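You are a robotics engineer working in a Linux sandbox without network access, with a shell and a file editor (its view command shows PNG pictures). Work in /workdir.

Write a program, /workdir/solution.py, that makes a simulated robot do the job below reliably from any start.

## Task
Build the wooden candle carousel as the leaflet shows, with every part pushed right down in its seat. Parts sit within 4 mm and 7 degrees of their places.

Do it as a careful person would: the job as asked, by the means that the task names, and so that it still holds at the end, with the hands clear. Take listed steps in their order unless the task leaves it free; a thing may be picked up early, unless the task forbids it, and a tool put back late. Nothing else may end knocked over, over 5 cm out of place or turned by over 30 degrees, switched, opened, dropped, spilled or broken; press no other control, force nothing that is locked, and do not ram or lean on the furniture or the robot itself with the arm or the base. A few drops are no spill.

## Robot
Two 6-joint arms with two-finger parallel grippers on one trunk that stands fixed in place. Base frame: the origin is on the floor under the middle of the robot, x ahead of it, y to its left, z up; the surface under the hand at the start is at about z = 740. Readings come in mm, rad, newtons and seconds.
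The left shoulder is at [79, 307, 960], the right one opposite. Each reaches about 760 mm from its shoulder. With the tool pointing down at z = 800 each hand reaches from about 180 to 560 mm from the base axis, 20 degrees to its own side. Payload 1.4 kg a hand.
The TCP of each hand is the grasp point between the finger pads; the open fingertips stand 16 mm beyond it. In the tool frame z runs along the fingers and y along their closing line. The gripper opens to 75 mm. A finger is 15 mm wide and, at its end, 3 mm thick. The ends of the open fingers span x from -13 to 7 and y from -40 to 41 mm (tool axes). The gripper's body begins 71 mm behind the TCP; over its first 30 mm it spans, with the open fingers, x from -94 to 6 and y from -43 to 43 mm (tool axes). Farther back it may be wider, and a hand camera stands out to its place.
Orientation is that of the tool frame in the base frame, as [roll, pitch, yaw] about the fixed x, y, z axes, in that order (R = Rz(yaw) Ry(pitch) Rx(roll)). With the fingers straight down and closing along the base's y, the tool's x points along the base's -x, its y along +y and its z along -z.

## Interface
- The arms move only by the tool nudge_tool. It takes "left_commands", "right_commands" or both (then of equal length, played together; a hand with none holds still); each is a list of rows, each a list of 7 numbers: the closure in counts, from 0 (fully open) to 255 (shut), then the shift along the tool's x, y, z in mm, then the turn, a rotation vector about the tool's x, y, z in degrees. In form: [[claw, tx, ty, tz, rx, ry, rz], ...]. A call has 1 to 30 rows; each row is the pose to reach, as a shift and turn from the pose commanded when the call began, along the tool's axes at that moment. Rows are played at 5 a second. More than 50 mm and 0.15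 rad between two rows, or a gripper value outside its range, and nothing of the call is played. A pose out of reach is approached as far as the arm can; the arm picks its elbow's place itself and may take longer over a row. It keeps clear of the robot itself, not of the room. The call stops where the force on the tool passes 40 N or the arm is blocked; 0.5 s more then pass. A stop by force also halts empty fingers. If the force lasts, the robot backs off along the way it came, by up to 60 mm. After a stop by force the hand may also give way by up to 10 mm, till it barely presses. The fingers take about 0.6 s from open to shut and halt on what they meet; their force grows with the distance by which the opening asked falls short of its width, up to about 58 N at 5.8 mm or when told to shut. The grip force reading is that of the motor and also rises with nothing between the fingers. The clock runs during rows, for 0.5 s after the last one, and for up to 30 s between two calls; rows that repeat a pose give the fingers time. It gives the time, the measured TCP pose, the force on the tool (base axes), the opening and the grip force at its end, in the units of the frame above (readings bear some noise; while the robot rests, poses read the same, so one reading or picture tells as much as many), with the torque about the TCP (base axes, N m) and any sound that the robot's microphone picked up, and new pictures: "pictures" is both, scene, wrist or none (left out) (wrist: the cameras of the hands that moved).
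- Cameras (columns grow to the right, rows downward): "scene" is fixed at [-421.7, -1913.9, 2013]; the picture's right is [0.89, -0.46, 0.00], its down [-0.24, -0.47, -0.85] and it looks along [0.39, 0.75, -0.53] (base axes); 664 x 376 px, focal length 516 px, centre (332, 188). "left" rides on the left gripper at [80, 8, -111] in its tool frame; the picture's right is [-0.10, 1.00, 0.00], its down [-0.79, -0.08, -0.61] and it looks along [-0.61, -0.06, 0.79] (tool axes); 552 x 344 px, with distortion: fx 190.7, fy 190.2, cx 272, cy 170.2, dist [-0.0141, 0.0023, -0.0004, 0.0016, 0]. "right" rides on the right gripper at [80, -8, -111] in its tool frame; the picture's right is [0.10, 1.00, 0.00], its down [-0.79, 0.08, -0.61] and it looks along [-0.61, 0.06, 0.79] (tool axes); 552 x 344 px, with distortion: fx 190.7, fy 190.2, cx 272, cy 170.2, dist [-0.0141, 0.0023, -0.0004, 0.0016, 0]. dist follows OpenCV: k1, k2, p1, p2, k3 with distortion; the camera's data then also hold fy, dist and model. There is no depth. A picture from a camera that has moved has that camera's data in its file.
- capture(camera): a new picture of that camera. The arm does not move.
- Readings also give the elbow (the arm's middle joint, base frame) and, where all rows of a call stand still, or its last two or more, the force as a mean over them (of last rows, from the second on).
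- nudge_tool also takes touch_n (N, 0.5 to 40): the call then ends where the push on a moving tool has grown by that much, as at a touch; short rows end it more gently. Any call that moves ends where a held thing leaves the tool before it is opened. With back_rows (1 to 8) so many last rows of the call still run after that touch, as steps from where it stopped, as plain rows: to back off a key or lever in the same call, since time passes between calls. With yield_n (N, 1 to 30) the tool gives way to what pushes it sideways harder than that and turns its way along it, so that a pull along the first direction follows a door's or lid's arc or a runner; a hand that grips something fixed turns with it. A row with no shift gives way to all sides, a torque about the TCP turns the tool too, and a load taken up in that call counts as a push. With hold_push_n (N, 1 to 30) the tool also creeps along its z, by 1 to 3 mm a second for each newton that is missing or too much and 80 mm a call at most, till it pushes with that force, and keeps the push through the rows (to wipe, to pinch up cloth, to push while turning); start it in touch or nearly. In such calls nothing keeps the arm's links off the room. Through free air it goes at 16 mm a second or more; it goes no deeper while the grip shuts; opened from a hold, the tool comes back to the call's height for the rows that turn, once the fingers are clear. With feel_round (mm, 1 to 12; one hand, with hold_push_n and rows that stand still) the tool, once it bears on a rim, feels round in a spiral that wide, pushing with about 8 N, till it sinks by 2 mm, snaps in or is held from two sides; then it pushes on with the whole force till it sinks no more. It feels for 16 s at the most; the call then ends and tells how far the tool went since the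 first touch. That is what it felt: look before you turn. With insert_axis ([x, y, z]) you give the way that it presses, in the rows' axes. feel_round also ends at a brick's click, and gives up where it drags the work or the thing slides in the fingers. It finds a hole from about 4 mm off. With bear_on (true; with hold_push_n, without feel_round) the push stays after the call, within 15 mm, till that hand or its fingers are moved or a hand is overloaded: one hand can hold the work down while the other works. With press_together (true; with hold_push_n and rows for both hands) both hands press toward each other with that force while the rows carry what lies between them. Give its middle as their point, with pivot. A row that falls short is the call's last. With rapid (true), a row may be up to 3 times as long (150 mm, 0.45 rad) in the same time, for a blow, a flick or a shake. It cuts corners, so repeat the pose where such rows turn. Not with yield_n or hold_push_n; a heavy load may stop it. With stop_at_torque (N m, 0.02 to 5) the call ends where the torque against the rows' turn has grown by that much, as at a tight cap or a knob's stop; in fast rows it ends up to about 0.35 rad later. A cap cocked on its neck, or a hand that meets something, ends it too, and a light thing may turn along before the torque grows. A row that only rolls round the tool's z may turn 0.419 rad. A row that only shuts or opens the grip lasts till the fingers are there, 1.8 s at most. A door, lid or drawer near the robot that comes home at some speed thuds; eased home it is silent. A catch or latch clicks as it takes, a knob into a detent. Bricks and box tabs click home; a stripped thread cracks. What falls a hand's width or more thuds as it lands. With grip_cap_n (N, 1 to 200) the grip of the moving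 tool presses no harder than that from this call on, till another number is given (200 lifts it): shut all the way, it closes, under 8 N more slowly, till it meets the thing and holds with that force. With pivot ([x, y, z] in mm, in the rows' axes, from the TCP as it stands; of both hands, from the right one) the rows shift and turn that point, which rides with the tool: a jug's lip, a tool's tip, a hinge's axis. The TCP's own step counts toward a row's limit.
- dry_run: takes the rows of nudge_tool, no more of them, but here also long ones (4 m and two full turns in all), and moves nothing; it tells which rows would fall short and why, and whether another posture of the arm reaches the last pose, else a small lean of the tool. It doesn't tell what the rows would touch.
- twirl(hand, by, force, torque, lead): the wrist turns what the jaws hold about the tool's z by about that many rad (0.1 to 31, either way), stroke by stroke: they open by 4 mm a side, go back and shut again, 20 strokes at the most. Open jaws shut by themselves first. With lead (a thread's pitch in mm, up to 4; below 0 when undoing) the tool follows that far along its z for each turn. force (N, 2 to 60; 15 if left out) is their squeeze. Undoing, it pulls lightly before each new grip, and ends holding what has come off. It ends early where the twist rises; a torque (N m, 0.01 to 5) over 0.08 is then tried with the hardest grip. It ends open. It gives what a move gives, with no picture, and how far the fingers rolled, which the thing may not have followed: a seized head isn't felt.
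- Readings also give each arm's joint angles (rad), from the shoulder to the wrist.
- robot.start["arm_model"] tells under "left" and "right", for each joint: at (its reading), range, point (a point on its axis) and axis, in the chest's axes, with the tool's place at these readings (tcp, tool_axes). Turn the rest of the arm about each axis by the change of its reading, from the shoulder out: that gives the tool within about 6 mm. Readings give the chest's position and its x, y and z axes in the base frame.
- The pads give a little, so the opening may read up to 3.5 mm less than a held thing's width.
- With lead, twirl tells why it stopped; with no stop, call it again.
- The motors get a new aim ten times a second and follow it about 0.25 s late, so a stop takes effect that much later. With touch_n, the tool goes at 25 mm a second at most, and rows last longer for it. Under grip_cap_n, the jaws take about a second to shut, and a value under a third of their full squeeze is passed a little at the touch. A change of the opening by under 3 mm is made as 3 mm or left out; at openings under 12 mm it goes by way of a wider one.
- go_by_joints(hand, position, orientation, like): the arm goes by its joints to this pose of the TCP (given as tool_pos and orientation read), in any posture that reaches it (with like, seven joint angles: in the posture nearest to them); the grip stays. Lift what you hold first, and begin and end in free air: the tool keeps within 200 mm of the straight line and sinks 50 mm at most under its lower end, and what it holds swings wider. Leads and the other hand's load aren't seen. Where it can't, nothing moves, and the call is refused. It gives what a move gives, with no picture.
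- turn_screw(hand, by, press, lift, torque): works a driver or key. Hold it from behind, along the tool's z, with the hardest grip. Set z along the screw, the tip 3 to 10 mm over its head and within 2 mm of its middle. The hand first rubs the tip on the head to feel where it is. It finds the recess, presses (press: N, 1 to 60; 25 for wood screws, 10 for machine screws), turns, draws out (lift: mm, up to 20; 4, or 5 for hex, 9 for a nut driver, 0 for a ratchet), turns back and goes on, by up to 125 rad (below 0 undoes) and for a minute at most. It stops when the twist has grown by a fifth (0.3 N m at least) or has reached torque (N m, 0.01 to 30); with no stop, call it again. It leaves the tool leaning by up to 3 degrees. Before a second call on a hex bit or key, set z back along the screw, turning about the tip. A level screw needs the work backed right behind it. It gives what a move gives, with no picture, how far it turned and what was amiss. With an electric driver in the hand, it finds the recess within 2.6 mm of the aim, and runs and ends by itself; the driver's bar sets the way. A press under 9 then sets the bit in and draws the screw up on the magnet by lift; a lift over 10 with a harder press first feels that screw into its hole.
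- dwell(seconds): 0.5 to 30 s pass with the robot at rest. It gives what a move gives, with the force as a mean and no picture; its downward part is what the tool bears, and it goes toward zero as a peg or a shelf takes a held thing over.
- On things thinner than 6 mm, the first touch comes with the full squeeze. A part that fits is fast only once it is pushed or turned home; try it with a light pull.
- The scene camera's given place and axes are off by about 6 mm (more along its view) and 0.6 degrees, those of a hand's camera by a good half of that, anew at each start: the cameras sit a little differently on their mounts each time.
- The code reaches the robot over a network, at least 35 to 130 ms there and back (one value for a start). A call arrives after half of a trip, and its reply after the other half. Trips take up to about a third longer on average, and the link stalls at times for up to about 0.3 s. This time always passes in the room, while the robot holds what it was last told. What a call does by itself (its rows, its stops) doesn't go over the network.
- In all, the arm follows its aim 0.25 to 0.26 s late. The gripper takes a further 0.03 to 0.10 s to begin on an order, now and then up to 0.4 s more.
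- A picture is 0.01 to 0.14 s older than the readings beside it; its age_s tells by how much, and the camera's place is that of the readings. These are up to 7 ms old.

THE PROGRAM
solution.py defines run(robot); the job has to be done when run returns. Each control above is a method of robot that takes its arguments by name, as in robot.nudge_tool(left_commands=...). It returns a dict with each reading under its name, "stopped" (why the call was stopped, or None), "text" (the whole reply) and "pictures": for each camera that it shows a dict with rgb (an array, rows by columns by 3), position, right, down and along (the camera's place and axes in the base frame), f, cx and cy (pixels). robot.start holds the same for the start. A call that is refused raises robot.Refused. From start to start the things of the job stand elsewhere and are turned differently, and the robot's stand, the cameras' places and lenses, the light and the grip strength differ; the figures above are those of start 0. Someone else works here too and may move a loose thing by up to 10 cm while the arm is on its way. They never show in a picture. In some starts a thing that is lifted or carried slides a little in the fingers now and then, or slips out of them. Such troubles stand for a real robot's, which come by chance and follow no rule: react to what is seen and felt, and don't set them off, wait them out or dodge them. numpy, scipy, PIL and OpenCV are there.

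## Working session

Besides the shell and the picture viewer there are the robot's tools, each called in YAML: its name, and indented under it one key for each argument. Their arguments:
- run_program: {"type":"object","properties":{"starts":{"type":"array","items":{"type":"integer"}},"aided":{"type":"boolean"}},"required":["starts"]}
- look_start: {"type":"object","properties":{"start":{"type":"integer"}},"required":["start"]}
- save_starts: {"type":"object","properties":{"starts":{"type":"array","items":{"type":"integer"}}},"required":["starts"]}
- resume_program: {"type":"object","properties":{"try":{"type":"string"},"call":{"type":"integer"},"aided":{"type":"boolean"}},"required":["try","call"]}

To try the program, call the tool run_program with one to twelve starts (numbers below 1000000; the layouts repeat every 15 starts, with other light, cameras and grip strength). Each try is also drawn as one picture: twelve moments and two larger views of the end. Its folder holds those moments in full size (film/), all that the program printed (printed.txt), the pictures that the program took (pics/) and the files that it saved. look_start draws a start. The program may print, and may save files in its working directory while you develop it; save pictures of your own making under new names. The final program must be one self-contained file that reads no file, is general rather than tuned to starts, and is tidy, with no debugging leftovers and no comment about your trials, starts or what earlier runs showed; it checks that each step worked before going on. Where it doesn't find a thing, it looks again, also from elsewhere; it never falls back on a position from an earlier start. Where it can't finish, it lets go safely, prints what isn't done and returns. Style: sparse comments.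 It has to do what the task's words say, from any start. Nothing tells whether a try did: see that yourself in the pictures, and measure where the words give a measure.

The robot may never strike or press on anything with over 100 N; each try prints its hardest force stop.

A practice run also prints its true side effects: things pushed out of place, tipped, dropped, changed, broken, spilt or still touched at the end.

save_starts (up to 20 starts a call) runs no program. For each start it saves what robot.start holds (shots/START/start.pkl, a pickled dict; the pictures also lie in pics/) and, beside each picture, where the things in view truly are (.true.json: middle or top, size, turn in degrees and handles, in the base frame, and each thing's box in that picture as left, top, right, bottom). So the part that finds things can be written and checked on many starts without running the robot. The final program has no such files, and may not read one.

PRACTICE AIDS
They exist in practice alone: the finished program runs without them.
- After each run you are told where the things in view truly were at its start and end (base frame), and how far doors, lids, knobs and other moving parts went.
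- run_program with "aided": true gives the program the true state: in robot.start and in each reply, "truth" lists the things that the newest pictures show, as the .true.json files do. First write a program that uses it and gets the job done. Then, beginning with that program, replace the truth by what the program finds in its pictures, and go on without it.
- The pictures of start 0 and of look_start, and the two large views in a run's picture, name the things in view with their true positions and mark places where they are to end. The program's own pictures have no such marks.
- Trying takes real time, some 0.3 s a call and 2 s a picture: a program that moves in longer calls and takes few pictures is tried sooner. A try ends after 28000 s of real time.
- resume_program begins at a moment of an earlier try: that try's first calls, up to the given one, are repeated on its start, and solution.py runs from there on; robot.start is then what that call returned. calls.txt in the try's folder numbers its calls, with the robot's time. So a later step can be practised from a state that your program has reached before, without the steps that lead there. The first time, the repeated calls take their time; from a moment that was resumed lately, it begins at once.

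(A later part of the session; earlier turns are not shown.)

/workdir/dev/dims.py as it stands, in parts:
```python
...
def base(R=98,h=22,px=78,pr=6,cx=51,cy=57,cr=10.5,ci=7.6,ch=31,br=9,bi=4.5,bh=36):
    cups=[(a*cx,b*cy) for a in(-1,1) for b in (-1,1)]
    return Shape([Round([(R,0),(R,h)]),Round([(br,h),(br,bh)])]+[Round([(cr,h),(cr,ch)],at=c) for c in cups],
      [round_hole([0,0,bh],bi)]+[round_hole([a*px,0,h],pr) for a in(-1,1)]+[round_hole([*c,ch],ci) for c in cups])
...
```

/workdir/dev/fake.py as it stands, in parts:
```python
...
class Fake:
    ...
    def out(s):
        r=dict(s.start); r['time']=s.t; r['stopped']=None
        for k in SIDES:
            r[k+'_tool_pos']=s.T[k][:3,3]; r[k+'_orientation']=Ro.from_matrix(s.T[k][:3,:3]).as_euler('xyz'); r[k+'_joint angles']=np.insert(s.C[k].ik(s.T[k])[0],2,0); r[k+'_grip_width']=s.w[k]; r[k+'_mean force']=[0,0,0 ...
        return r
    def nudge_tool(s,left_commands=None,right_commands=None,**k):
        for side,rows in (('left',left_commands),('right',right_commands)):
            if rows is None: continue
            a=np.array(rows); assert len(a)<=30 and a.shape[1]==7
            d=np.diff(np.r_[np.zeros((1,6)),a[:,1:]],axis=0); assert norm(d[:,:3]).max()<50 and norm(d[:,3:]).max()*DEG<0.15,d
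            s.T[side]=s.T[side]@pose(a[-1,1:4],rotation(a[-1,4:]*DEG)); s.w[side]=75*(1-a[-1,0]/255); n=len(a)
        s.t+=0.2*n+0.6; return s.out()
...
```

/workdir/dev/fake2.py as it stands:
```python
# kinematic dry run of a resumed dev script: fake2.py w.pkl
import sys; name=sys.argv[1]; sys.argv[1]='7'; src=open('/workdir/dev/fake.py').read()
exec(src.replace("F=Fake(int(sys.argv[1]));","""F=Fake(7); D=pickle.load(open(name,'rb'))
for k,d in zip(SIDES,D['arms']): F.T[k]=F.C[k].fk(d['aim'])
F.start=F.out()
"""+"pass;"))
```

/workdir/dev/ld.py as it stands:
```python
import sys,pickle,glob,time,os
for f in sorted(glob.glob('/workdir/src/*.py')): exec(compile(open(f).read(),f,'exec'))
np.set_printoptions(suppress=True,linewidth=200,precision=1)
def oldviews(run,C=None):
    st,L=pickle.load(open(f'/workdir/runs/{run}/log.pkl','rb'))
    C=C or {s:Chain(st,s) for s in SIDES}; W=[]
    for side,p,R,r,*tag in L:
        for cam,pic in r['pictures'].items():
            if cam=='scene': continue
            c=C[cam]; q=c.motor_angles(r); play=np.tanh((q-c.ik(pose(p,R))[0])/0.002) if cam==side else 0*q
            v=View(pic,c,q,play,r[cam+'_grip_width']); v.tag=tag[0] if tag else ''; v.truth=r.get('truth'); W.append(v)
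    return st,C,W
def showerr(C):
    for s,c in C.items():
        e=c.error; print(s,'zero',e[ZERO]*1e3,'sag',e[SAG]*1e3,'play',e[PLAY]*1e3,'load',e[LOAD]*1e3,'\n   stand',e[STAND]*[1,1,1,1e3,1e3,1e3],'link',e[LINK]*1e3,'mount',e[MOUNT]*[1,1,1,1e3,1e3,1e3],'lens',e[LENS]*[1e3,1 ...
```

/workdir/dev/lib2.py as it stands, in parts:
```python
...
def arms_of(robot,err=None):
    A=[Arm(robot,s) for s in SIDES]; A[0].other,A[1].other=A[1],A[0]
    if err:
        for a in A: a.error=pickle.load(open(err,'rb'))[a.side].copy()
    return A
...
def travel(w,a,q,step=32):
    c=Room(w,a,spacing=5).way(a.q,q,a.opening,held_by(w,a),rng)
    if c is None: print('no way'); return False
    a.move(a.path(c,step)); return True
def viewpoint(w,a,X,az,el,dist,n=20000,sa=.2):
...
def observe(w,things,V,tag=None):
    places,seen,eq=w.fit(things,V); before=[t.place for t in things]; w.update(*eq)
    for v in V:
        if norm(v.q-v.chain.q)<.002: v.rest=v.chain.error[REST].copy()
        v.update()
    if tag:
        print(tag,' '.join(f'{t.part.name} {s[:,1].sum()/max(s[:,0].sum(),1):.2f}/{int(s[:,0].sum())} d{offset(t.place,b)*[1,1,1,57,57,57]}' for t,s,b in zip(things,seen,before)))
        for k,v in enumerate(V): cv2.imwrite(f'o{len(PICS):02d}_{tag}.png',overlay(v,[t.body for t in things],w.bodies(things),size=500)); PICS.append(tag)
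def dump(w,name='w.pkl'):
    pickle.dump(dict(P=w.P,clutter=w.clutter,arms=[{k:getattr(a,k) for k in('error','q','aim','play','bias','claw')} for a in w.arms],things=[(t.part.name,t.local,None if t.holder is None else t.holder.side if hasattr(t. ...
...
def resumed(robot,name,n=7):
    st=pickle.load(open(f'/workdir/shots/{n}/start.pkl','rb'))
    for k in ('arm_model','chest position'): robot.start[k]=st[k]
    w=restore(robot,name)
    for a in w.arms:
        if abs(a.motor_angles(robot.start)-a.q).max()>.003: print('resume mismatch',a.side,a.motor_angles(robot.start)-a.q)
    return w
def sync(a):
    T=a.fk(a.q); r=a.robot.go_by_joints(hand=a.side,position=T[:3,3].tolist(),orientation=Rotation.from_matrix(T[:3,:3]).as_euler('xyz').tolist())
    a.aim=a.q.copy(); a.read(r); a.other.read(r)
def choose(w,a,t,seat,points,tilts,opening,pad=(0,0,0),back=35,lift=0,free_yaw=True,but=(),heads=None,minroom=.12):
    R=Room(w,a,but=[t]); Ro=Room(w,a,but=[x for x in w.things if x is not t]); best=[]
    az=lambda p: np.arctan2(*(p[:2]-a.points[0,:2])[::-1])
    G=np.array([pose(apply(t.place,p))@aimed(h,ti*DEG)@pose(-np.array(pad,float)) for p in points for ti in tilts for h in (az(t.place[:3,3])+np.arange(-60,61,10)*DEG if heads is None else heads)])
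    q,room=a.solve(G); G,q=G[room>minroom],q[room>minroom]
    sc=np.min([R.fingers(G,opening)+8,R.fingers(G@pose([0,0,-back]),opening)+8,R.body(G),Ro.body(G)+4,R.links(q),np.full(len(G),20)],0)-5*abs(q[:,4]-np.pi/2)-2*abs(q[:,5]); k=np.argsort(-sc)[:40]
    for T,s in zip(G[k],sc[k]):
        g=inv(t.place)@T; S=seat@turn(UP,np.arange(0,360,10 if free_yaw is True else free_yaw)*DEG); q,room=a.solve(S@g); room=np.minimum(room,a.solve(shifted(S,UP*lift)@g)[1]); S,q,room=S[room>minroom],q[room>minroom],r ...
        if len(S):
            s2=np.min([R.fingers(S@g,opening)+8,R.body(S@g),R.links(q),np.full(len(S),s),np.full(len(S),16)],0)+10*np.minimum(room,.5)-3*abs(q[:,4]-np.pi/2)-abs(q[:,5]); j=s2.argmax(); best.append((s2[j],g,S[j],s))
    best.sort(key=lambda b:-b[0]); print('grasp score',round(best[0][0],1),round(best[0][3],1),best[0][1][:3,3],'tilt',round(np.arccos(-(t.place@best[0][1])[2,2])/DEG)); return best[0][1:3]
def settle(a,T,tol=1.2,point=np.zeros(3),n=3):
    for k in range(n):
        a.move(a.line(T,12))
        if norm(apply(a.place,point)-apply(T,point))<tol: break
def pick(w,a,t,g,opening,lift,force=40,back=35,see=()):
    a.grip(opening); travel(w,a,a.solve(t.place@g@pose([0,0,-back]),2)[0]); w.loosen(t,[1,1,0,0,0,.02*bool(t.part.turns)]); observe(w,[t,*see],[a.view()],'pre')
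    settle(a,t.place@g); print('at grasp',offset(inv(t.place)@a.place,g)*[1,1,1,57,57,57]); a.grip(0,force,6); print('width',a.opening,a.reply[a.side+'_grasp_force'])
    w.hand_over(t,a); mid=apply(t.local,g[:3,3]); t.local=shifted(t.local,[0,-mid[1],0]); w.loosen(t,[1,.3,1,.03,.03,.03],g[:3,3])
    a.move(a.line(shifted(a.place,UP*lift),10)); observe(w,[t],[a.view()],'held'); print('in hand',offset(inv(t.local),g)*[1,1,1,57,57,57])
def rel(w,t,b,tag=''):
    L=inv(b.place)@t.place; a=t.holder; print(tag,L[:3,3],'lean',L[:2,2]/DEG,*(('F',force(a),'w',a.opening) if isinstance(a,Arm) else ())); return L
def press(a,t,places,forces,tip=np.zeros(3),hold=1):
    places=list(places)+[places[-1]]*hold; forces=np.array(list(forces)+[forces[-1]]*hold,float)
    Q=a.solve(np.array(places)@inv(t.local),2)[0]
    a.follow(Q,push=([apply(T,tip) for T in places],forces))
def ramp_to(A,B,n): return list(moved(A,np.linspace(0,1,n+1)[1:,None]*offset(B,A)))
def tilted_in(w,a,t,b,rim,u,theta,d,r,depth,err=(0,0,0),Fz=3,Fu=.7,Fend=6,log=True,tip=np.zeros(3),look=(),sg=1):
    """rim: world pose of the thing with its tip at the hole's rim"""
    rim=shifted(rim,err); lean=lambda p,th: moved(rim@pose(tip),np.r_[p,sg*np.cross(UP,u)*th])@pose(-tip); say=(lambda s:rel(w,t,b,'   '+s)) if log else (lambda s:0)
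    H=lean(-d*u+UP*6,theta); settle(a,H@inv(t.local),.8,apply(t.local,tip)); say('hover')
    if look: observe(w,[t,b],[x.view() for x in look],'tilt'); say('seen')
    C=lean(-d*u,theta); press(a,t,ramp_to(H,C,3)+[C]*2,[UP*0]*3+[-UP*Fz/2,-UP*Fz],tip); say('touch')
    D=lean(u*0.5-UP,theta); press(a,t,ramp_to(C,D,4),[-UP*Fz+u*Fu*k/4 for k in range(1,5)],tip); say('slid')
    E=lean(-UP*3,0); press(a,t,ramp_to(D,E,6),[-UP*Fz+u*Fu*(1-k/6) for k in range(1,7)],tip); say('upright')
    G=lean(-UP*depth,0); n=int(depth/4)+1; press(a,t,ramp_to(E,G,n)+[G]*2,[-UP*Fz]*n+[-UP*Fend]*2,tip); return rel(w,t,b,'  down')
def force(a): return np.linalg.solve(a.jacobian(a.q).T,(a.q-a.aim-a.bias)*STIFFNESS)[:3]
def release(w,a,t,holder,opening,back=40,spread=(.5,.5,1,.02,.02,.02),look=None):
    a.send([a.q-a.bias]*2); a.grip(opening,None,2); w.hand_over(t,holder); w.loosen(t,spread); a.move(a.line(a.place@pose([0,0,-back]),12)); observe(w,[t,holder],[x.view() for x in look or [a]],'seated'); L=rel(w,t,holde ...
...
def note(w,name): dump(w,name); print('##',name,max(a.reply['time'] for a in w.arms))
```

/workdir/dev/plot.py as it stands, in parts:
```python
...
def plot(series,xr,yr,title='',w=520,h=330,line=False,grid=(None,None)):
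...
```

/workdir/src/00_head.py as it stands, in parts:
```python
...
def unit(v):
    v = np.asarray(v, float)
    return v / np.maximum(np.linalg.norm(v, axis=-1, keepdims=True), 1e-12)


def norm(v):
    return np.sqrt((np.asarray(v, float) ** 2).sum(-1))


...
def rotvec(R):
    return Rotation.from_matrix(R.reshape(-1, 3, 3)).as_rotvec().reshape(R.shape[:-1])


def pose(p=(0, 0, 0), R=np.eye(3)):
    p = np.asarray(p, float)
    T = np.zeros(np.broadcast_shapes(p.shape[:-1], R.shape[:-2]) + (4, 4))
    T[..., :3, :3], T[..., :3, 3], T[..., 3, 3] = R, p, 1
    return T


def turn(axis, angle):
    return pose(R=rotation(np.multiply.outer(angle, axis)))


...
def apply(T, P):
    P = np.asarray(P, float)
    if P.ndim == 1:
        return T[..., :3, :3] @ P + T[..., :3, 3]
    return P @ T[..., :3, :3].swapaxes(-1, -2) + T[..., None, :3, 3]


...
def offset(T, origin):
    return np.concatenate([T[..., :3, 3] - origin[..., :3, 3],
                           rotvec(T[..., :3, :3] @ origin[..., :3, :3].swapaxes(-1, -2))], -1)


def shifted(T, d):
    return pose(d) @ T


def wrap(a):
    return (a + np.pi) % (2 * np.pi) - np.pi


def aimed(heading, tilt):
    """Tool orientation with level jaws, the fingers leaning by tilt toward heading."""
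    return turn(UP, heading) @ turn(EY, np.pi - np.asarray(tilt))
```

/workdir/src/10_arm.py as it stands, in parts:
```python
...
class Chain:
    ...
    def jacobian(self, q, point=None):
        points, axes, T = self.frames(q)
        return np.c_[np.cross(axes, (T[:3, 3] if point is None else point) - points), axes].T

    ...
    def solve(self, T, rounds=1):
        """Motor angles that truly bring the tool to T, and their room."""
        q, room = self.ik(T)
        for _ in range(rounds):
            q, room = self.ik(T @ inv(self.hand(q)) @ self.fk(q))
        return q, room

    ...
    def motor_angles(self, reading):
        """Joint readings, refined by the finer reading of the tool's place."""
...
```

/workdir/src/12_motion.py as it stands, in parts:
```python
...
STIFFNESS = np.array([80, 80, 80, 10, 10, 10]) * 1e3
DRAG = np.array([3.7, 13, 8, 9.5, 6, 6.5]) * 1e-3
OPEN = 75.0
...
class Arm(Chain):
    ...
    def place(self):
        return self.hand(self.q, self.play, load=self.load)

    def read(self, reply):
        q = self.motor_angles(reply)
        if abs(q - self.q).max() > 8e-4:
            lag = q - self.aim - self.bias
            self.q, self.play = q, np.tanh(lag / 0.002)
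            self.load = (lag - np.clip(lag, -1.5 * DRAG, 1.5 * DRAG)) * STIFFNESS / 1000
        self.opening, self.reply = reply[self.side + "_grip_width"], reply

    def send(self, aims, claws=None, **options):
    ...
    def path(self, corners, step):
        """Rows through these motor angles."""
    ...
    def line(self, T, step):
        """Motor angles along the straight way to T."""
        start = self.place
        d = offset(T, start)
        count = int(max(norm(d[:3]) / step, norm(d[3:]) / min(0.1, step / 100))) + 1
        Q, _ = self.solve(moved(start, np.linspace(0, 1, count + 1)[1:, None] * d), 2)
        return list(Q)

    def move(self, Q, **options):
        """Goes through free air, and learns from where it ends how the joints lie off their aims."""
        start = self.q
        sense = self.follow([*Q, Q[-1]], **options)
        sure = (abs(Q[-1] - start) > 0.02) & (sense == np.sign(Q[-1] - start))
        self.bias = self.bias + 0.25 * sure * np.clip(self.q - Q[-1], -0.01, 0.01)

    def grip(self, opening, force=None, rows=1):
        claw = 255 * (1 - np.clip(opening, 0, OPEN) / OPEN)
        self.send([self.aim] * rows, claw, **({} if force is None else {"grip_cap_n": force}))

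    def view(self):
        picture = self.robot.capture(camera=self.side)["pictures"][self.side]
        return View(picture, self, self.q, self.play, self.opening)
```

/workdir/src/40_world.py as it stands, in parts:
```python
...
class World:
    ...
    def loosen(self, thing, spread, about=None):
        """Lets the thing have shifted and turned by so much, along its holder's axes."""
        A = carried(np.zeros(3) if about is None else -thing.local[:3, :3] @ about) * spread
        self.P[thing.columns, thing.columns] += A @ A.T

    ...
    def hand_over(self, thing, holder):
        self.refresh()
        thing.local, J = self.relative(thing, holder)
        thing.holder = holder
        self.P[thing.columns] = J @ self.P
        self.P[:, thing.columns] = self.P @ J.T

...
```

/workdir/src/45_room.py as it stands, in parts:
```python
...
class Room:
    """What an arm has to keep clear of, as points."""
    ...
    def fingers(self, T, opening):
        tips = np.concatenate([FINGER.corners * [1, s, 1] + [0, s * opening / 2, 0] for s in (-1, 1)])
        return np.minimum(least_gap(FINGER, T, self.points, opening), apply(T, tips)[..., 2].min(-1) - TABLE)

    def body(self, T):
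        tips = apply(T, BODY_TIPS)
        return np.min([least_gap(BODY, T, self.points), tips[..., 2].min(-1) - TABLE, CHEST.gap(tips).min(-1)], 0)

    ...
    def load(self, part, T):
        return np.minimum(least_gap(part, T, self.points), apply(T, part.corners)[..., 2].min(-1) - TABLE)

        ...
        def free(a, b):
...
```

View /workdir/v/a.png

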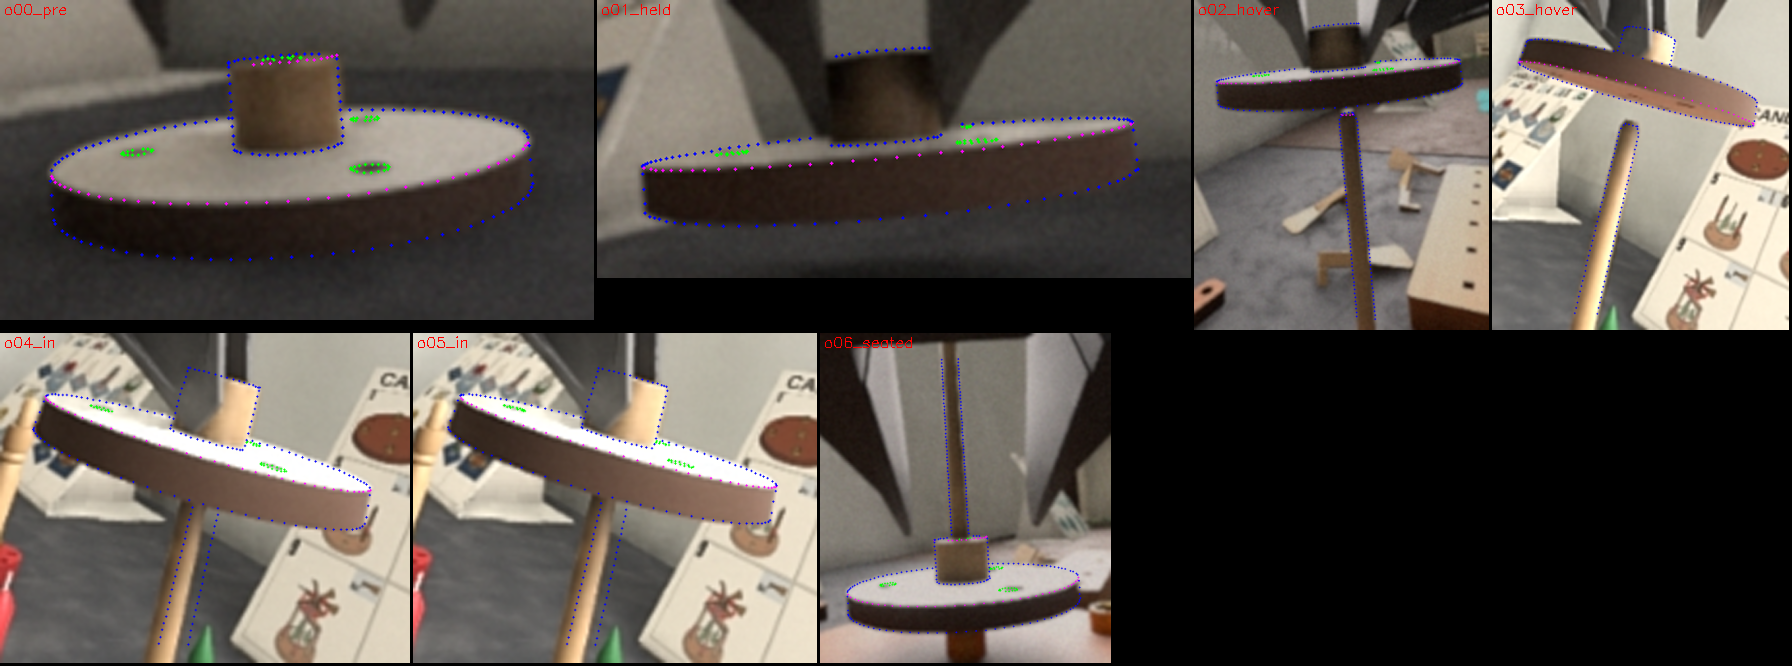

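```bash
cd /workdir; export OMP_NUM_THREADS=1 OPENBLAS_NUM_THREADS=1; cat > solution.py <<'EOF'
exec(open('/workdir/dev/lib2.py').read())
def run(robot):
    A=arms_of(robot); out=[]
    for a in A: sync(a)
    for a,T in zip(A,(pose([620,300,1000])@aimed(0,.95),pose([450,-250,1000])@aimed(0.1,.5))): a.move(a.path([a.q,a.solve(T)[0]],30))
    def both(aims):
        rows={}
        for a,x in zip(A,aims):
            T=inv(a.fk(a.aim))@a.fk(np.array(x)); rows[a.side+'_commands']=np.c_[np.zeros(len(T)),T[:,:3,3],rotvec(T[:,:3,:3])/DEG].tolist(); a.aim=x[-1]
        r=robot.nudge_tool(**rows)
        for a in A: a.q=a.motor_angles(r)
    for j in (0,1,2,3,4):
        for k in range(26):
            s=(1,-1,-1,1)[k%4]; d=s*(DRAG[j]*.8+k/25*.02); before=[(a.q.copy(),a.aim.copy()) for a in A]
            both([[a.q+np.eye(6)[j]*d]*2 for a in A]); out.append((j,d,[(b[0],b[1],a.q.copy()) for a,b in zip(A,before)]))
    pickle.dump(out,open('out.pkl','wb'))
EOF
python3 dev/fake.py 7
```

```text
ok, time 135.2
```

run_program:
  starts: [7,22,37,52]

```text
start 7: the program ran to its end; ended at 134 s after 134 calls; force stops 0; side effects: none; picture: runs/016_start7/film.png
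truly, at the start (base frame, mm): carousel base middle [430.0, -208.0, 758.0], turned -89.0 degrees; spindle middle [458.0, 68.0, 839.0], turned -90.0 degrees; white turntable middle [654.0, 151.0, 753.0], turned 98.0 degrees; green tree middle [354.0, 194.0, 771.0], turned 179.0 degrees; green tree middle [578.0, -67.0, 771.0], turned -8.0 degrees; green tree middle [327.0, 109.0, 771.0], turned -100.0 degrees; turned pillar middle [460.0, 120.0, 825.0], turned -90.0 degrees; turned pillar middle [460.0, 16.0, 825.0], turned -90.0 degrees; crossbar middle [635.0, -221.0, 747.0], turned -100.0 degrees; red hub middle [539.0, 188.0, 759.0], turned 141.0 degrees; vane middle [335.0, -369.0, 747.0], turned 8.0 degrees; vane middle [504.0, -386.0, 747.0], turned -141.0 degrees; vane middle [321.0, -527.0, 747.0], turned 138.0 degrees; vane middle [599.0, -469.0, 747.0], turned 59.0 degrees; vane middle [507.0, -656.0, 751.0], turned -16.0 degrees; vane middle [497.0, -554.0, 751.0], turned -81.0 degrees
truly, at the end (base frame, mm): carousel base middle [430.0, -208.0, 758.0], turned -89.0 degrees; spindle middle [458.0, 68.0, 839.0], turned -90.0 degrees; white turntable middle [654.0, 151.0, 753.0], turned 98.0 degrees; green tree middle [354.0, 194.0, 771.0], turned 179.0 degrees; green tree middle [578.0, -67.0, 771.0], turned -8.0 degrees; green tree middle [327.0, 109.0, 771.0], turned -100.0 degrees; turned pillar middle [460.0, 120.0, 825.0], turned -90.0 degrees; turned pillar middle [460.0, 16.0, 825.0], turned -90.0 degrees; crossbar middle [635.0, -221.0, 747.0], turned -100.0 degrees; red hub middle [539.0, 188.0, 759.0], turned 141.0 degrees; vane middle [335.0, -369.0, 747.0], turned 8.0 degrees; vane middle [504.0, -386.0, 747.0], turned -141.0 degrees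; vane middle [321.0, -527.0, 747.0], turned 138.0 degrees; vane middle [599.0, -469.0, 747.0], turned 59.0 degrees; vane middle [507.0, -656.0, 751.0], turned -16.0 degrees; vane middle [497.0, -554.0, 751.0], turned -81.0 degrees

start 22: the program ran to its end; ended at 143 s after 134 calls; force stops 0; side effects: none; picture: runs/016_start22/film.png
truly, at the start (base frame, mm): carousel base middle [430.0, -208.0, 758.0], turned -89.0 degrees; spindle middle [458.0, 68.0, 839.0], turned -90.0 degrees; white turntable middle [654.0, 151.0, 753.0], turned 98.0 degrees; green tree middle [354.0, 194.0, 771.0], turned 179.0 degrees; green tree middle [578.0, -67.0, 771.0], turned -8.0 degrees; green tree middle [327.0, 109.0, 771.0], turned -100.0 degrees; turned pillar middle [460.0, 120.0, 825.0], turned -90.0 degrees; turned pillar middle [460.0, 16.0, 825.0], turned -90.0 degrees; crossbar middle [635.0, -221.0, 747.0], turned -100.0 degrees; red hub middle [539.0, 188.0, 759.0], turned 141.0 degrees; vane middle [335.0, -369.0, 747.0], turned 8.0 degrees; vane middle [504.0, -386.0, 747.0], turned -141.0 degrees; vane middle [321.0, -527.0, 747.0], turned 138.0 degrees; vane middle [599.0, -469.0, 747.0], turned 59.0 degrees; vane middle [507.0, -656.0, 751.0], turned -16.0 degrees; vane middle [497.0, -554.0, 751.0], turned -81.0 degrees
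truly, at the end (base frame, mm): carousel base middle [430.0, -208.0, 758.0], turned -89.0 degrees; spindle middle [458.0, 68.0, 839.0], turned -90.0 degrees; white turntable middle [654.0, 151.0, 753.0], turned 98.0 degrees; green tree middle [354.0, 194.0, 771.0], turned 179.0 degrees; green tree middle [578.0, -67.0, 771.0], turned -8.0 degrees; green tree middle [327.0, 109.0, 771.0], turned -100.0 degrees; turned pillar middle [460.0, 120.0, 825.0], turned -90.0 degrees; turned pillar middle [460.0, 16.0, 825.0], turned -90.0 degrees; crossbar middle [635.0, -221.0, 747.0], turned -100.0 degrees; red hub middle [539.0, 188.0, 759.0], turned 141.0 degrees; vane middle [335.0, -369.0, 747.0], turned 8.0 degrees; vane middle [504.0, -386.0, 747.0], turned -141.0 degrees; vane middle [321.0, -527.0, 747.0], turned 138.0 degrees; vane middle [599.0, -469.0, 747.0], turned 59.0 degrees; vane middle [507.0, -656.0, 751.0], turned -16.0 degrees; vane middle [497.0, -554.0, 751.0], turned -81.0 degrees

start 37: the program ran to its end; ended at 136 s after 134 calls; force stops 0; side effects: none; picture: runs/016_start37/film.png
truly, at the start (base frame, mm): carousel base middle [430.0, -208.0, 758.0], turned -89.0 degrees; spindle middle [458.0, 68.0, 839.0], turned -90.0 degrees; white turntable middle [654.0, 151.0, 753.0], turned 98.0 degrees; green tree middle [354.0, 194.0, 771.0], turned 179.0 degrees; green tree middle [578.0, -67.0, 771.0], turned -8.0 degrees; green tree middle [327.0, 109.0, 771.0], turned -100.0 degrees; turned pillar middle [460.0, 120.0, 825.0], turned -90.0 degrees; turned pillar middle [460.0, 16.0, 825.0], turned -90.0 degrees; crossbar middle [635.0, -221.0, 747.0], turned -100.0 degrees; red hub middle [539.0, 188.0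, 759.0], turned 141.0 degrees; vane middle [335.0, -369.0, 747.0], turned 8.0 degrees; vane middle [504.0, -386.0, 747.0], turned -141.0 degrees; vane middle [321.0, -527.0, 747.0], turned 138.0 degrees; vane middle [599.0, -469.0, 747.0], turned 59.0 degrees; vane middle [507.0, -656.0, 751.0], turned -16.0 degrees; vane middle [497.0, -554.0, 751.0], turned -81.0 degrees
truly, at the end (base frame, mm): carousel base middle [430.0, -208.0, 758.0], turned -89.0 degrees; spindle middle [458.0, 68.0, 839.0], turned -90.0 degrees; white turntable middle [654.0, 151.0, 753.0], turned 98.0 degrees; green tree middle [354.0, 194.0, 771.0], turned 179.0 degrees; green tree middle [578.0, -67.0, 771.0], turned -8.0 degrees; green tree middle [327.0, 109.0, 771.0], turned -100.0 degrees; turned pillar middle [460.0, 120.0, 825.0], turned -90.0 degrees; turned pillar middle [460.0, 16.0, 825.0], turned -90.0 degrees; crossbar middle [635.0, -221.0, 747.0], turned -100.0 degrees; red hub middle [539.0, 188.0, 759.0], turned 141.0 degrees; vane middle [335.0, -369.0, 747.0], turned 8.0 degrees; vane middle [504.0, -386.0, 747.0], turned -141.0 degrees; vane middle [321.0, -527.0, 747.0], turned 138.0 degrees; vane middle [599.0, -469.0, 747.0], turned 59.0 degrees; vane middle [507.0, -656.0, 751.0], turned -16.0 degrees; vane middle [497.0, -554.0, 751.0], turned -81.0 degrees

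start 52: the program ran to its end; ended at 139 s after 134 calls; force stops 0; side effects: none; picture: runs/016_start52/film.png
truly, at the start (base frame, mm): carousel base middle [430.0, -207.0, 758.0], turned -89.0 degrees; spindle middle [458.0, 68.0, 839.0], turned -90.0 degrees; white turntable middle [654.0, 152.0, 753.0], turned 98.0 degrees; green tree middle [354.0, 194.0, 771.0], turned 179.0 degrees; green tree middle [578.0, -67.0, 771.0], turned -8.0 degrees; green tree middle [327.0, 109.0, 771.0], turned -100.0 degrees; turned pillar middle [460.0, 120.0, 825.0], turned -90.0 degrees; turned pillar middle [460.0, 16.0, 825.0], turned -90.0 degrees; crossbar middle [635.0, -221.0, 747.0], turned -100.0 degrees; red hub middle [539.0, 188.0, 759.0], turned 141.0 degrees; vane middle [335.0, -369.0, 747.0], turned 9.0 degrees; vane middle [504.0, -386.0, 747.0], turned -141.0 degrees; vane middle [321.0, -527.0, 747.0], turned 138.0 degrees; vane middle [599.0, -469.0, 747.0], turned 59.0 degrees; vane middle [507.0, -655.0, 751.0], turned -16.0 degrees; vane middle [497.0, -554.0, 751.0], turned -81.0 degrees
truly, at the end (base frame, mm): carousel base middle [430.0, -207.0, 758.0], turned -89.0 degrees; spindle middle [458.0, 68.0, 839.0], turned -90.0 degrees; white turntable middle [654.0, 152.0, 753.0], turned 98.0 degrees; green tree middle [354.0, 194.0, 771.0], turned 179.0 degrees; green tree middle [578.0, -67.0, 771.0], turned -8.0 degrees; green tree middle [327.0, 109.0, 771.0], turned -100.0 degrees; turned pillar middle [460.0, 120.0, 825.0], turned -90.0 degrees; turned pillar middle [460.0, 16.0, 825.0], turned -90.0 degrees; crossbar middle [635.0, -221.0, 747.0], turned -100.0 degrees; red hub middle [539.0, 188.0,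 759.0], turned 141.0 degrees; vane middle [335.0, -369.0, 747.0], turned 9.0 degrees; vane middle [504.0, -386.0, 747.0], turned -141.0 degrees; vane middle [321.0, -527.0, 747.0], turned 138.0 degrees; vane middle [599.0, -469.0, 747.0], turned 59.0 degrees; vane middle [507.0, -655.0, 751.0], turned -16.0 degrees; vane middle [497.0, -554.0, 751.0], turned -81.0 degrees
```

```bash
cd /workdir; cat > /tmp/t.py <<'EOF'
import pickle,numpy as np,cv2,sys
sys.path.insert(0,'/workdir/dev'); from plot import plot
O=[pickle.load(open(f'/workdir/runs/016_start{s}/out.pkl','rb')) for s in (7,22,37,52)]
rows=[]
for arm in (0,1):
    r=[]
    for j in range(5):
        S=[([d*1e3 for k,d,x in o if k==j],[(x[arm][2]-x[arm][0])[j]*1e3 for k,d,x in o if k==j]) for o in O]
        r.append(plot(S,(-32,32),(-30,30),f'arm{arm} j{j+1}',380,380,grid=(10,10)))
        print(arm,j,'others moved',np.round([np.abs([np.delete(x[arm][2]-x[arm][0],j) for k,d,x in o if k==j]).max()*1e3 for o in O],1))
    rows.append(np.hstack(r))
cv2.imwrite('/workdir/v/a.png',np.vstack(rows))
EOF
python3 /tmp/t.py
```

```text
0 0 others moved [2.3 3.4 2.5 2.6]
0 1 others moved [ 5.6 11.6  9.4  9.8]
0 2 others moved [6.  5.4 7.2 5.8]
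0 3 others moved [2.2 3.3 1.9 2.9]
0 4 others moved [3.4 3.4 2.4 3.9]
1 0 others moved [2.4 2.2 2.3 2.4]
1 1 others moved [4.7 4.1 3.4 5.2]
1 2 others moved [2.1 6.  2.7 5. ]
1 3 others moved [1.6 2.2 2.4 2.3]
1 4 others moved [3.1 3.5 2.8 3.1]
```

View /workdir/v/a.png

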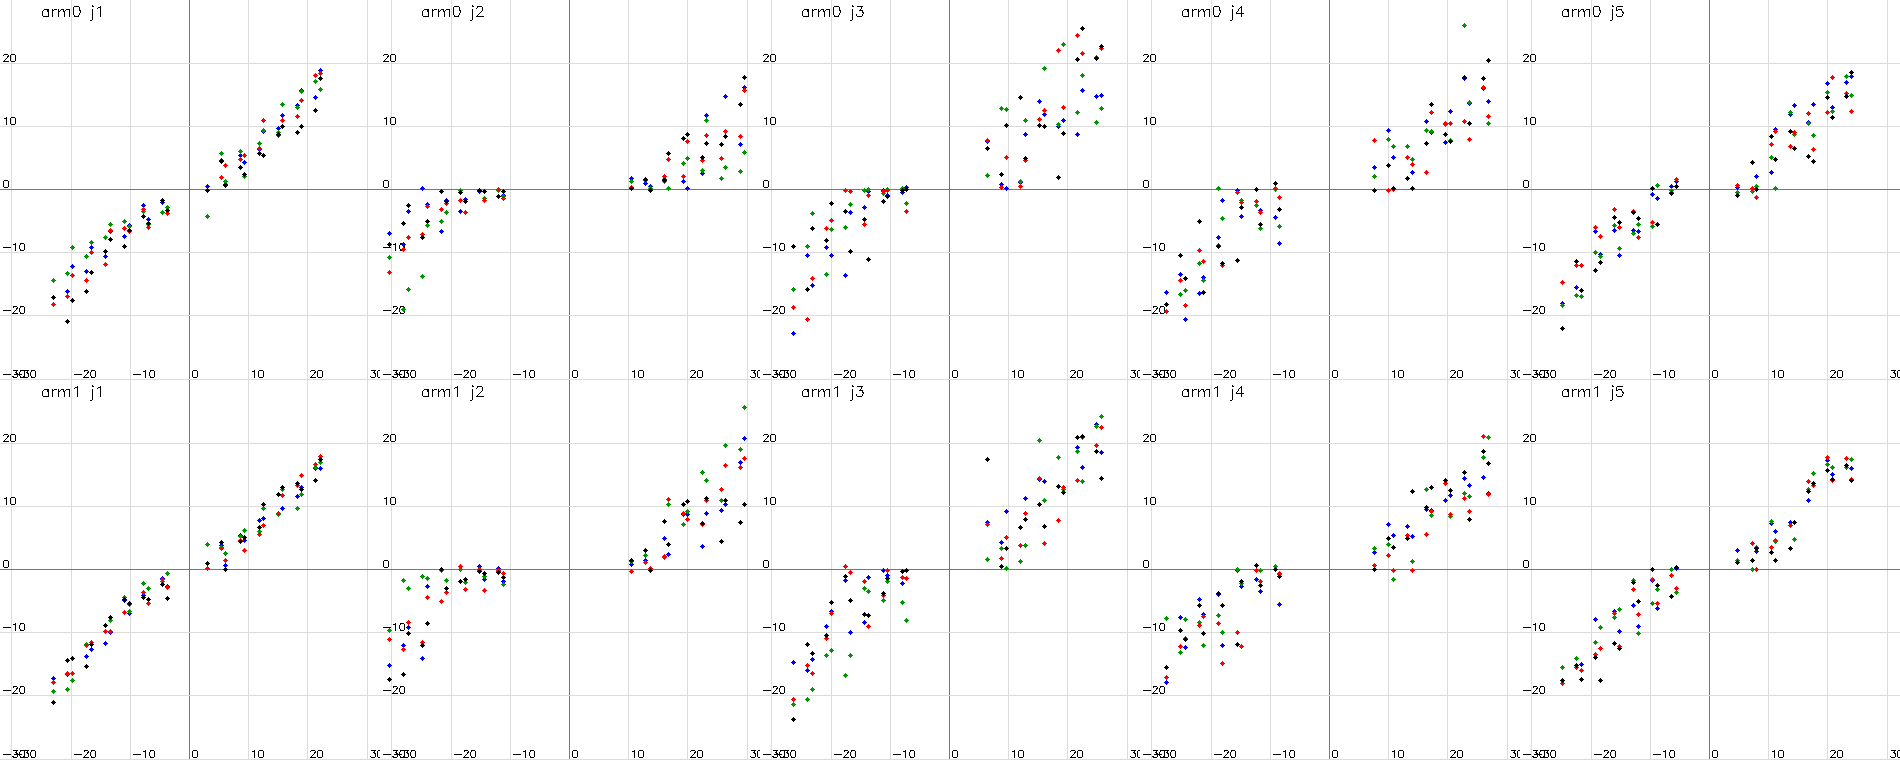

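```bash
cd /workdir; cat > /tmp/t.py <<'EOF'
import pickle,numpy as np
np.set_printoptions(suppress=True,linewidth=200,precision=1)
O=[pickle.load(open(f'/workdir/runs/016_start{s}/out.pkl','rb')) for s in (7,22,37,52)]
for arm in (0,1):
  for j in range(5):
    D=np.array([d for k,d,x in O[0] if k==j])*1e3; M=np.array([[(x[arm][2]-x[arm][0])[j]*1e3 for k,d,x in o if k==j] for o in O]); lag=(D-M)*np.sign(D); k=np.arange(26); ok=k>=10
    print(arm,j+1,'lag +rev,-rev,-same,+same',np.array([lag[:,ok&(k%4==i)].mean() for i in (3,1,2,0)]),'sd',np.array([lag[:,ok&(k%4==i)].std() for i in (3,1,2,0)]),'per start',lag[:,ok].mean(1))
for s in (0,1):
  for k,d,x in O[s][3*26+8:4*26]:
    q0,a0,q1=x[1]; print(s,round(d*1e3,1),'aim change',round((q0[3]+d-a0[3])*1e3,1),(q1-q0)*1e3)
EOF
python3 /tmp/t.py
```

```text
0 1 lag +rev,-rev,-same,+same [5.9 6.4 3.9 4.4] sd [1.5 2.  2.  1.8] per start [4.9 6.  4.7 5.1]
0 2 lag +rev,-rev,-same,+same [18.8 19.7 17.5 15.4] sd [3.4 3.1 3.8 3.9] per start [18.5 17.5 17.6 17.7]
0 3 lag +rev,-rev,-same,+same [ 6.1 12.5 11.1  4.4] sd [5.6 4.5 3.8 4.8] per start [8.6 9.6 6.8 9.2]
0 4 lag +rev,-rev,-same,+same [ 8.3  8.5 11.9 10.5] sd [3.8 3.1 3.8 3.7] per start [ 9.7  9.9 10.6  9.1]
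0 5 lag +rev,-rev,-same,+same [5.8 7.4 9.4 7.4] sd [2.5 2.3 2.5 3.2] per start [6.3 6.6 9.  8.1]
1 1 lag +rev,-rev,-same,+same [5.6 4.1 4.5 4.7] sd [1.2 1.3 1.5 1.4] per start [4.8 4.9 4.7 4.6]
1 2 lag +rev,-rev,-same,+same [13.7 18.6 17.7 11.5] sd [4.1 2.7 4.3 3.6] per start [15.4 15.7 14.8 15.5]
1 3 lag +rev,-rev,-same,+same [ 3.2  8.9 10.   5.9] sd [3.5 4.1 4.5 3.2] per start [7.2 4.  8.6 8.2]
1 4 lag +rev,-rev,-same,+same [ 7.8 11.6 13.2 10.4] sd [2.3 3.9 3.8 3.3] per start [11.5 10.8 10.4 10.2]
1 5 lag +rev,-rev,-same,+same [5.4 6.  8.1 6.5] sd [2.  2.4 2.  2.4] per start [7.  7.1 6.1 6. ]
0 14.0 aim change 7.6 [ 0.3  0.2 -0.4  5.2  0.3  0.1]
0 -14.8 aim change -23.6 [ 0.6 -0.3 -0.  -2.8 -0.1  0.3]
0 -15.6 aim change -3.6 [ 0.1  0.1 -0.1 -0.1 -0.   0.1]
0 16.4 aim change 31.9 [-0.7 -0.5  1.3  9.5  0.  -0.4]
0 17.2 aim change 10.3 [-0.3  0.3 -1.   9.3 -0.5 -0. ]
0 -18.0 aim change -25.9 [ -0.8   0.   -0.2 -12.1   0.4   0.5]
0 -18.8 aim change -12.9 [-0.3  0.4 -0.4 -4.   0.  -0.7]
0 19.6 aim change 34.4 [-0.4 -0.3  0.6 10.9  0.   0.3]
0 20.4 aim change 11.7 [ 1.6  0.4 -0.2 11.7  1.5 -0. ]
0 -21.2 aim change -29.9 [-1.  -0.  -0.7 -7.1 -1.6  0.4]
0 -22.0 aim change -7.9 [ 0.4 -0.3  0.4 -4.7 -0.   0.2]
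0 22.8 aim change 40.1 [ 1.2  0.  -0.1 14.4  0.9 -0.4]
0 23.6 aim change 15.2 [ 0.2  0.2 -0.  13.4 -0.4 -0.7]
0 -24.4 aim change -34.6 [ -0.2  -0.4  -0.2 -12.3  -0.5   0.7]
0 -25.2 aim change -13.1 [ 0.  -0.2  0.2 -7.7  0.1 -0. ]
0 26.0 aim change 43.5 [ 0.7  0.4  0.4 14.6  0.5 -0.5]
0 26.8 aim change 15.4 [ 1.5 -0.1  0.2 12.1  1.  -0.2]
0 -27.6 aim change -42.3 [ -0.   -0.   -0.3 -17.9   1.2   1. ]
1 14.0 aim change 6.2 [-0.9 -0.1 -0.3  1.3 -0.3 -0.4]
1 -14.8 aim change -27.5 [ 1.   0.7 -1.  -2.2  1.8  0.4]
1 -15.6 aim change -3.0 [-0.5  0.5 -1.   0.   0.1 -0.2]
1 16.4 aim change 32.0 [ 1.3 -0.1  0.1 12.7 -0.5 -0.2]
1 17.2 aim change 13.5 [-0.1 -0.3 -0.1  8.6 -0.2  0. ]
1 -18.0 aim change -26.6 [ -0.4  -0.4   0.6 -10.    0.7  -0.3]
1 -18.8 aim change -10.8 [ 0.9  0.2 -0.3 -7.3 -1.5  0.3]
1 19.6 aim change 31.1 [ 1.2 -0.   0.  14.   0.9 -0.2]
1 20.4 aim change 14.8 [-0.5 -0.1 -0.1  8.5  0.9 -0.2]
1 -21.2 aim change -33.1 [ -0.1   0.1  -0.1 -12.1  -0.6   0.9]
1 -22.0 aim change -12.9 [-0.5 -0.2 -0.3 -8.4 -1.2 -0.4]
1 22.8 aim change 36.4 [ 0.1  0.1  0.6 12.1  1.2  0.1]
1 23.6 aim change 12.9 [ 0.6  0.5 -0.5 11.6  0.5 -0.5]
1 -24.4 aim change -36.4 [-0.3  0.3 -1.  -7.9 -0.6  1.2]
1 -25.2 aim change -8.7 [ -1.   -0.9   1.  -13.1  -1.1  -1. ]
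1 26.0 aim change 38.1 [-0.7  0.2  0.4 17.7 -0.6  0.7]
1 26.8 aim change 18.5 [ 0.   0.1 -0.1 20.9  1.9 -0.8]
1 -27.6 aim change -33.5 [-0.4  0.2 -1.8 -7.8 -1.1  0.7]
```

```bash
cd /workdir; export OMP_NUM_THREADS=1 OPENBLAS_NUM_THREADS=1; python3 - <<'EOF'
s=open('/workdir/src/12_motion.py').read()
s=s.replace("DRAG = np.array([3.7, 13, 8, 9.5, 6, 6.5]) * 1e-3","DRAG = np.array([4.2, 14.5, 8, 10, 6.5, 6.5]) * 1e-3")
s=s.replace('''    def grip(self''','''    def step(self, change):
        """Moves some joints a little, while friction holds the others."""
        self.send([self.q + change + np.sign(change) * DRAG - self.bias] * 2)

    def home_in(self, point, target, height, tolerance):
        """Brings a point of the tool to where the shoulder alone would lower it, by about height, onto target."""
        for _ in range(9):
            p = apply(self.place, point)
            J = self.jacobian(self.q, p)[:3]
            levers = norm((J - np.outer(J[:, 1], J[2] / J[2, 1])).T)
            joints = [1, 3 if levers[3] > 70 else 2, 4]
            change = np.zeros(6)
            change[joints] = np.linalg.solve(J[:, joints], target - p)
            miss, sink = change * levers, -change[1] * J[2, 1]
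            change[abs(miss) < tolerance] = 0
            if abs(sink - height) > 1.2 + 0.3 * height:
                change[1] = (height - sink) / J[2, 1]
            if not change.any():
                break
            self.step(change)
        return norm(miss)

    def grip(self''')
open('/workdir/src/12_motion.py','w').write(s)
s=open('/workdir/dev/lib2.py').read()
s=s.replace("""settle(a,t.place@g); print('at grasp'""","""a.move(a.line(t.place@g,12)); a.home_in(np.zeros(3),(t.place@g)[:3,3],0,.6); print('at grasp'""")
s=s.replace("""H=lean(-d*u+UP*6,theta); settle(a,H@inv(t.local),.8,apply(t.local,tip)); say('hover')""","""H=lean(-d*u+UP*5,theta); a.move(a.line(H@inv(t.local),12)); C=lean(-d*u,theta)""")
s=s.replace("""    if look: observe(w,[t,b],[x.view() for x in look],'tilt'); say('seen')
    C=lean(-d*u,theta); press(a,t,ramp_to(H,C,3)+[C]*2,[UP*0]*3+[-UP*Fz/2,-UP*Fz],tip); say('touch')""","""    if look:
        L0=inv(b.place)@rim; observe(w,[t,b],[x.view() for x in look],'tilt'); rim=b.place@L0; C=lean(-d*u,theta)
    t0=a.reply['time']; m=a.home_in(apply(t.local,tip),apply(C,tip),4,.5); say(f'hover {m:.1f} {a.reply["time"]-t0:.0f}s')
    p=apply(t.place,tip); J=a.jacobian(a.q,p)[2,1]; dq=(apply(C,tip)[2]-.7-p[2])/J; e=np.eye(6)[1]; a.send([a.q-a.bias+e*(dq*k+DRAG[1]) for k in (.5,1,1)]); say('touch')""")
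s=s.replace("rel(w,t,b,'   '+s)","rel(w,t,b,'   '+s,rim,u,tip)").replace("return rel(w,t,b,'  down')","return rel(w,t,b,'  down',rim,u,tip)")
s=s.replace("""def rel(w,t,b,tag=''):
    L=inv(b.place)@t.place;""","""def rel(w,t,b,tag='',rim=None,u=None,tip=np.zeros(3)):
    L=inv(b.place if rim is None else pose(apply(rim,tip),np.array([u,np.cross(UP,u),UP]).T))@t.place@pose(tip);""")
s=s.replace("""*(('F',force(a),'w',a.opening) if isinstance(a,Arm) else ()))""","""*(('Fz',round(force(a),1),'w',a.opening) if isinstance(a,Arm) else ()))""")
s=s.replace("def force(a): return np.linalg.solve(a.jacobian(a.q).T,(a.q-a.aim-a.bias)*STIFFNESS)[:3]","def force(a): return np.linalg.lstsq(a.jacobian(a.q)[:3].T/(STIFFNESS*DRAG)[:,None],(a.q-a.aim-a.bias)/DRAG,rcond=None)[0][2]")
s=s.replace("S=seat@turn(UP,np.arange(0,360,10 if free_yaw is True else free_yaw)*DEG);","S=(np.reshape(seat,(-1,1,4,4))@turn(UP,np.arange(0,360,10 if free_yaw is True else free_yaw)*DEG)).reshape(-1,4,4);")
s=s.replace("best.sort(key=lambda b:-b[0]);","best.sort(key=lambda b:-b[0]); assert best,'no grasp';")
s+='''def spin(w,a,handle,z,angle,things,opening=30,tilts=(35,45,55,65)):
    R=Room(w,a,but=[handle]); Ro=Room(w,a,but=[x for x in w.things if x is not handle]); c=apply(handle.place,[0,0,z]); best=(-99,)
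    for ti in tilts:
        for h in np.arange(-180,180,10)*DEG:
            T=pose(c)@aimed(h+np.linspace(0,angle,7),ti*DEG); q,room=a.solve(T)
            if room.min()>.1:
                s=min(R.fingers(T,opening).min()+6,R.body(T).min(),Ro.body(T).min()+4,15)+10*room.min()
                if s>best[0]: best=(s,h,ti)
    s,h,ti=best; T=pose(c)@aimed(h,ti*DEG); print('spin',round(s,1),ti); y0=[t.place for t in things]
    a.grip(opening); travel(w,a,a.solve(T@pose([0,0,-35]),2)[0]); a.move(a.line(T,12)); a.home_in(np.zeros(3),c,0,.6); a.grip(0,15,6)
    a.move(list(a.solve(pose(c)@aimed(h+np.linspace(0,angle,int(abs(angle)/.08)+2),ti*DEG),2)[0])); a.grip(opening,None,2); a.move(a.line(a.place@pose([0,0,-40]),12))
    for t in things: t.local=t.local@turn(UP,angle); w.loosen(t,[0,0,0,.005,.005,.1])
    observe(w,things,[a.view()],'spun'); print('spun',angle/DEG,[round(offset(t.place,b)[5]/DEG,1) for t,b in zip(things,y0)])
'''
open('/workdir/dev/lib2.py','w').write(s)
EOF
cat > solution.py <<'EOF'
exec(open('/workdir/dev/lib2.py').read())
def run(robot):
    w=resumed(robot,'/workdir/runs/015_start7/w3.pkl'); L,R=w.arms; base=w.all(BASE)[0]; sp=w.all(SPINDLE)[0]; tt=w.all(TURNTABLE)[0]
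    w.hand_over(tt,base); w.loosen(tt,[.5,.5,1,.01,.01,.05]); w.loosen(sp,[0,0,0,.01,.01,0]); w.loosen(base,[1,1,0,0,0,.01]); free=list(TREE_HOLES)
    travel(w,L,viewpoint(w,L,apply(base.place,[0,0,55]),-70,40,190)); observe(w,[tt,sp,base],[L.view()],'look'); rel(w,tt,base,'tt')
    for k,(t,z) in enumerate(zip(w.all(TREE),(35,27,50))):
        near=R.points[0]; ang=lambda h: wrap(np.arctan2(*(near-tt.place[:3,3])[1::-1])-np.arctan2(*((tt.place@h)[:3,3]-tt.place[:3,3])[1::-1]))
        i=int(np.argmin([abs(ang(h)) for h in free])); h=free.pop(i); print('TREE',z,'hole off by',ang(h)/DEG)
        if abs(ang(h))>.5: spin(w,R,sp,165,np.clip(ang(h),-1.6,1.6),[tt])
        seat=tt.place@h@pose([0,0,-8]); g,S=choose(w,R,t,seat,[(0,0,z)],(25,35,45,52),42,lift=40); pick(w,R,t,g,42,30,20)
        travel(w,R,R.solve(shifted(S,UP*25)@inv(t.local),2)[0]); w.loosen(t,[.5,.1,.5,.01,.03,0],g[:3,3]); observe(w,[t,tt],[R.view(),L.view()],'hover')
        rim=tt.place@h@turn(UP,offset(t.place,tt.place@h)[5]); u=unit((tt.place[:3,3]-rim[:3,3])*[1,1,0])
        tilted_in(w,R,t,tt,rim,u,.17,1.6,3.15,8,Fz=2,Fu=.5,Fend=6,look=[R,L]); observe(w,[t,tt],[R.view()],'in'); rel(w,t,tt,'  seen',tt.place@h,u)
        release(w,R,t,tt,42); note(w,f'w{k}.pkl')
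EOF
python3 dev/fake2.py /workdir/runs/015_start7/w3.pkl | grep -E 'TREE|grasp s|spin |ok|no way|rror'; tail -2 runs/015_start7/calls.txt
```

```text
look turntable 0.05/176 d[ 0.6  0.6 -0.4  0.1  0.   0.6] spindle 0.03/90 d[ 0.8  0.6  0.   0.2 -0.4  0.5] base 0.03/209 d[ 0.9  0.6 -0.   0.  -0.   0.4]
TREE 35 hole off by 48.28075252970023
spin 22.3 45
grasp score 10.1 6.1 [-0.  0. 35.] tilt 52
TREE 27 hole off by -118.93614654710122
spin 17.5 35
grasp score -22.2 -27.1 [-0.  0. 27.] tilt 45
no way
no way
TREE 50 hole off by -146.71810613479857
spin 17.5 35
grasp score -33.3 -38.2 [ 0.  0. 50.] tilt 25
no way
no way
ok, time 247.0
114 169.6 s nudge_tool
115 169.7 s capture
```

```bash
cd /workdir; sed -i 's/        if abs(ang(h))>.5: spin(w,R,sp,165,np.clip(ang(h),-1.6,1.6),\[tt\])/        for _ in range(2):\n            if abs(ang(h))>.4: spin(w,R,sp,165,np.clip(ang(h),-1.8,1.8),[tt])/' solution.py; export OMP_NUM_THREADS=1 OPENBLAS_NUM_THREADS=1; python3 dev/fake2.py /workdir/runs/015_start7/w3.pkl | grep -E 'TREE|grasp s|spin |^ok|no way|rror'
```

```text
TREE 35 hole off by 48.28075252970023
spin 22.3 45
grasp score 10.1 6.1 [-0.  0. 35.] tilt 52
TREE 27 hole off by -118.93614654710122
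spin 9.8 35
grasp score -22.3 -27.2 [ 0.  0. 27.] tilt 45
no way
no way
TREE 50 hole off by -134.47743395340422
spin 9.8 35
spin 23.2 45
grasp score -33.3 -38.2 [-0. -0. 50.] tilt 25
no way
no way
ok, time 269.20000000000005
```

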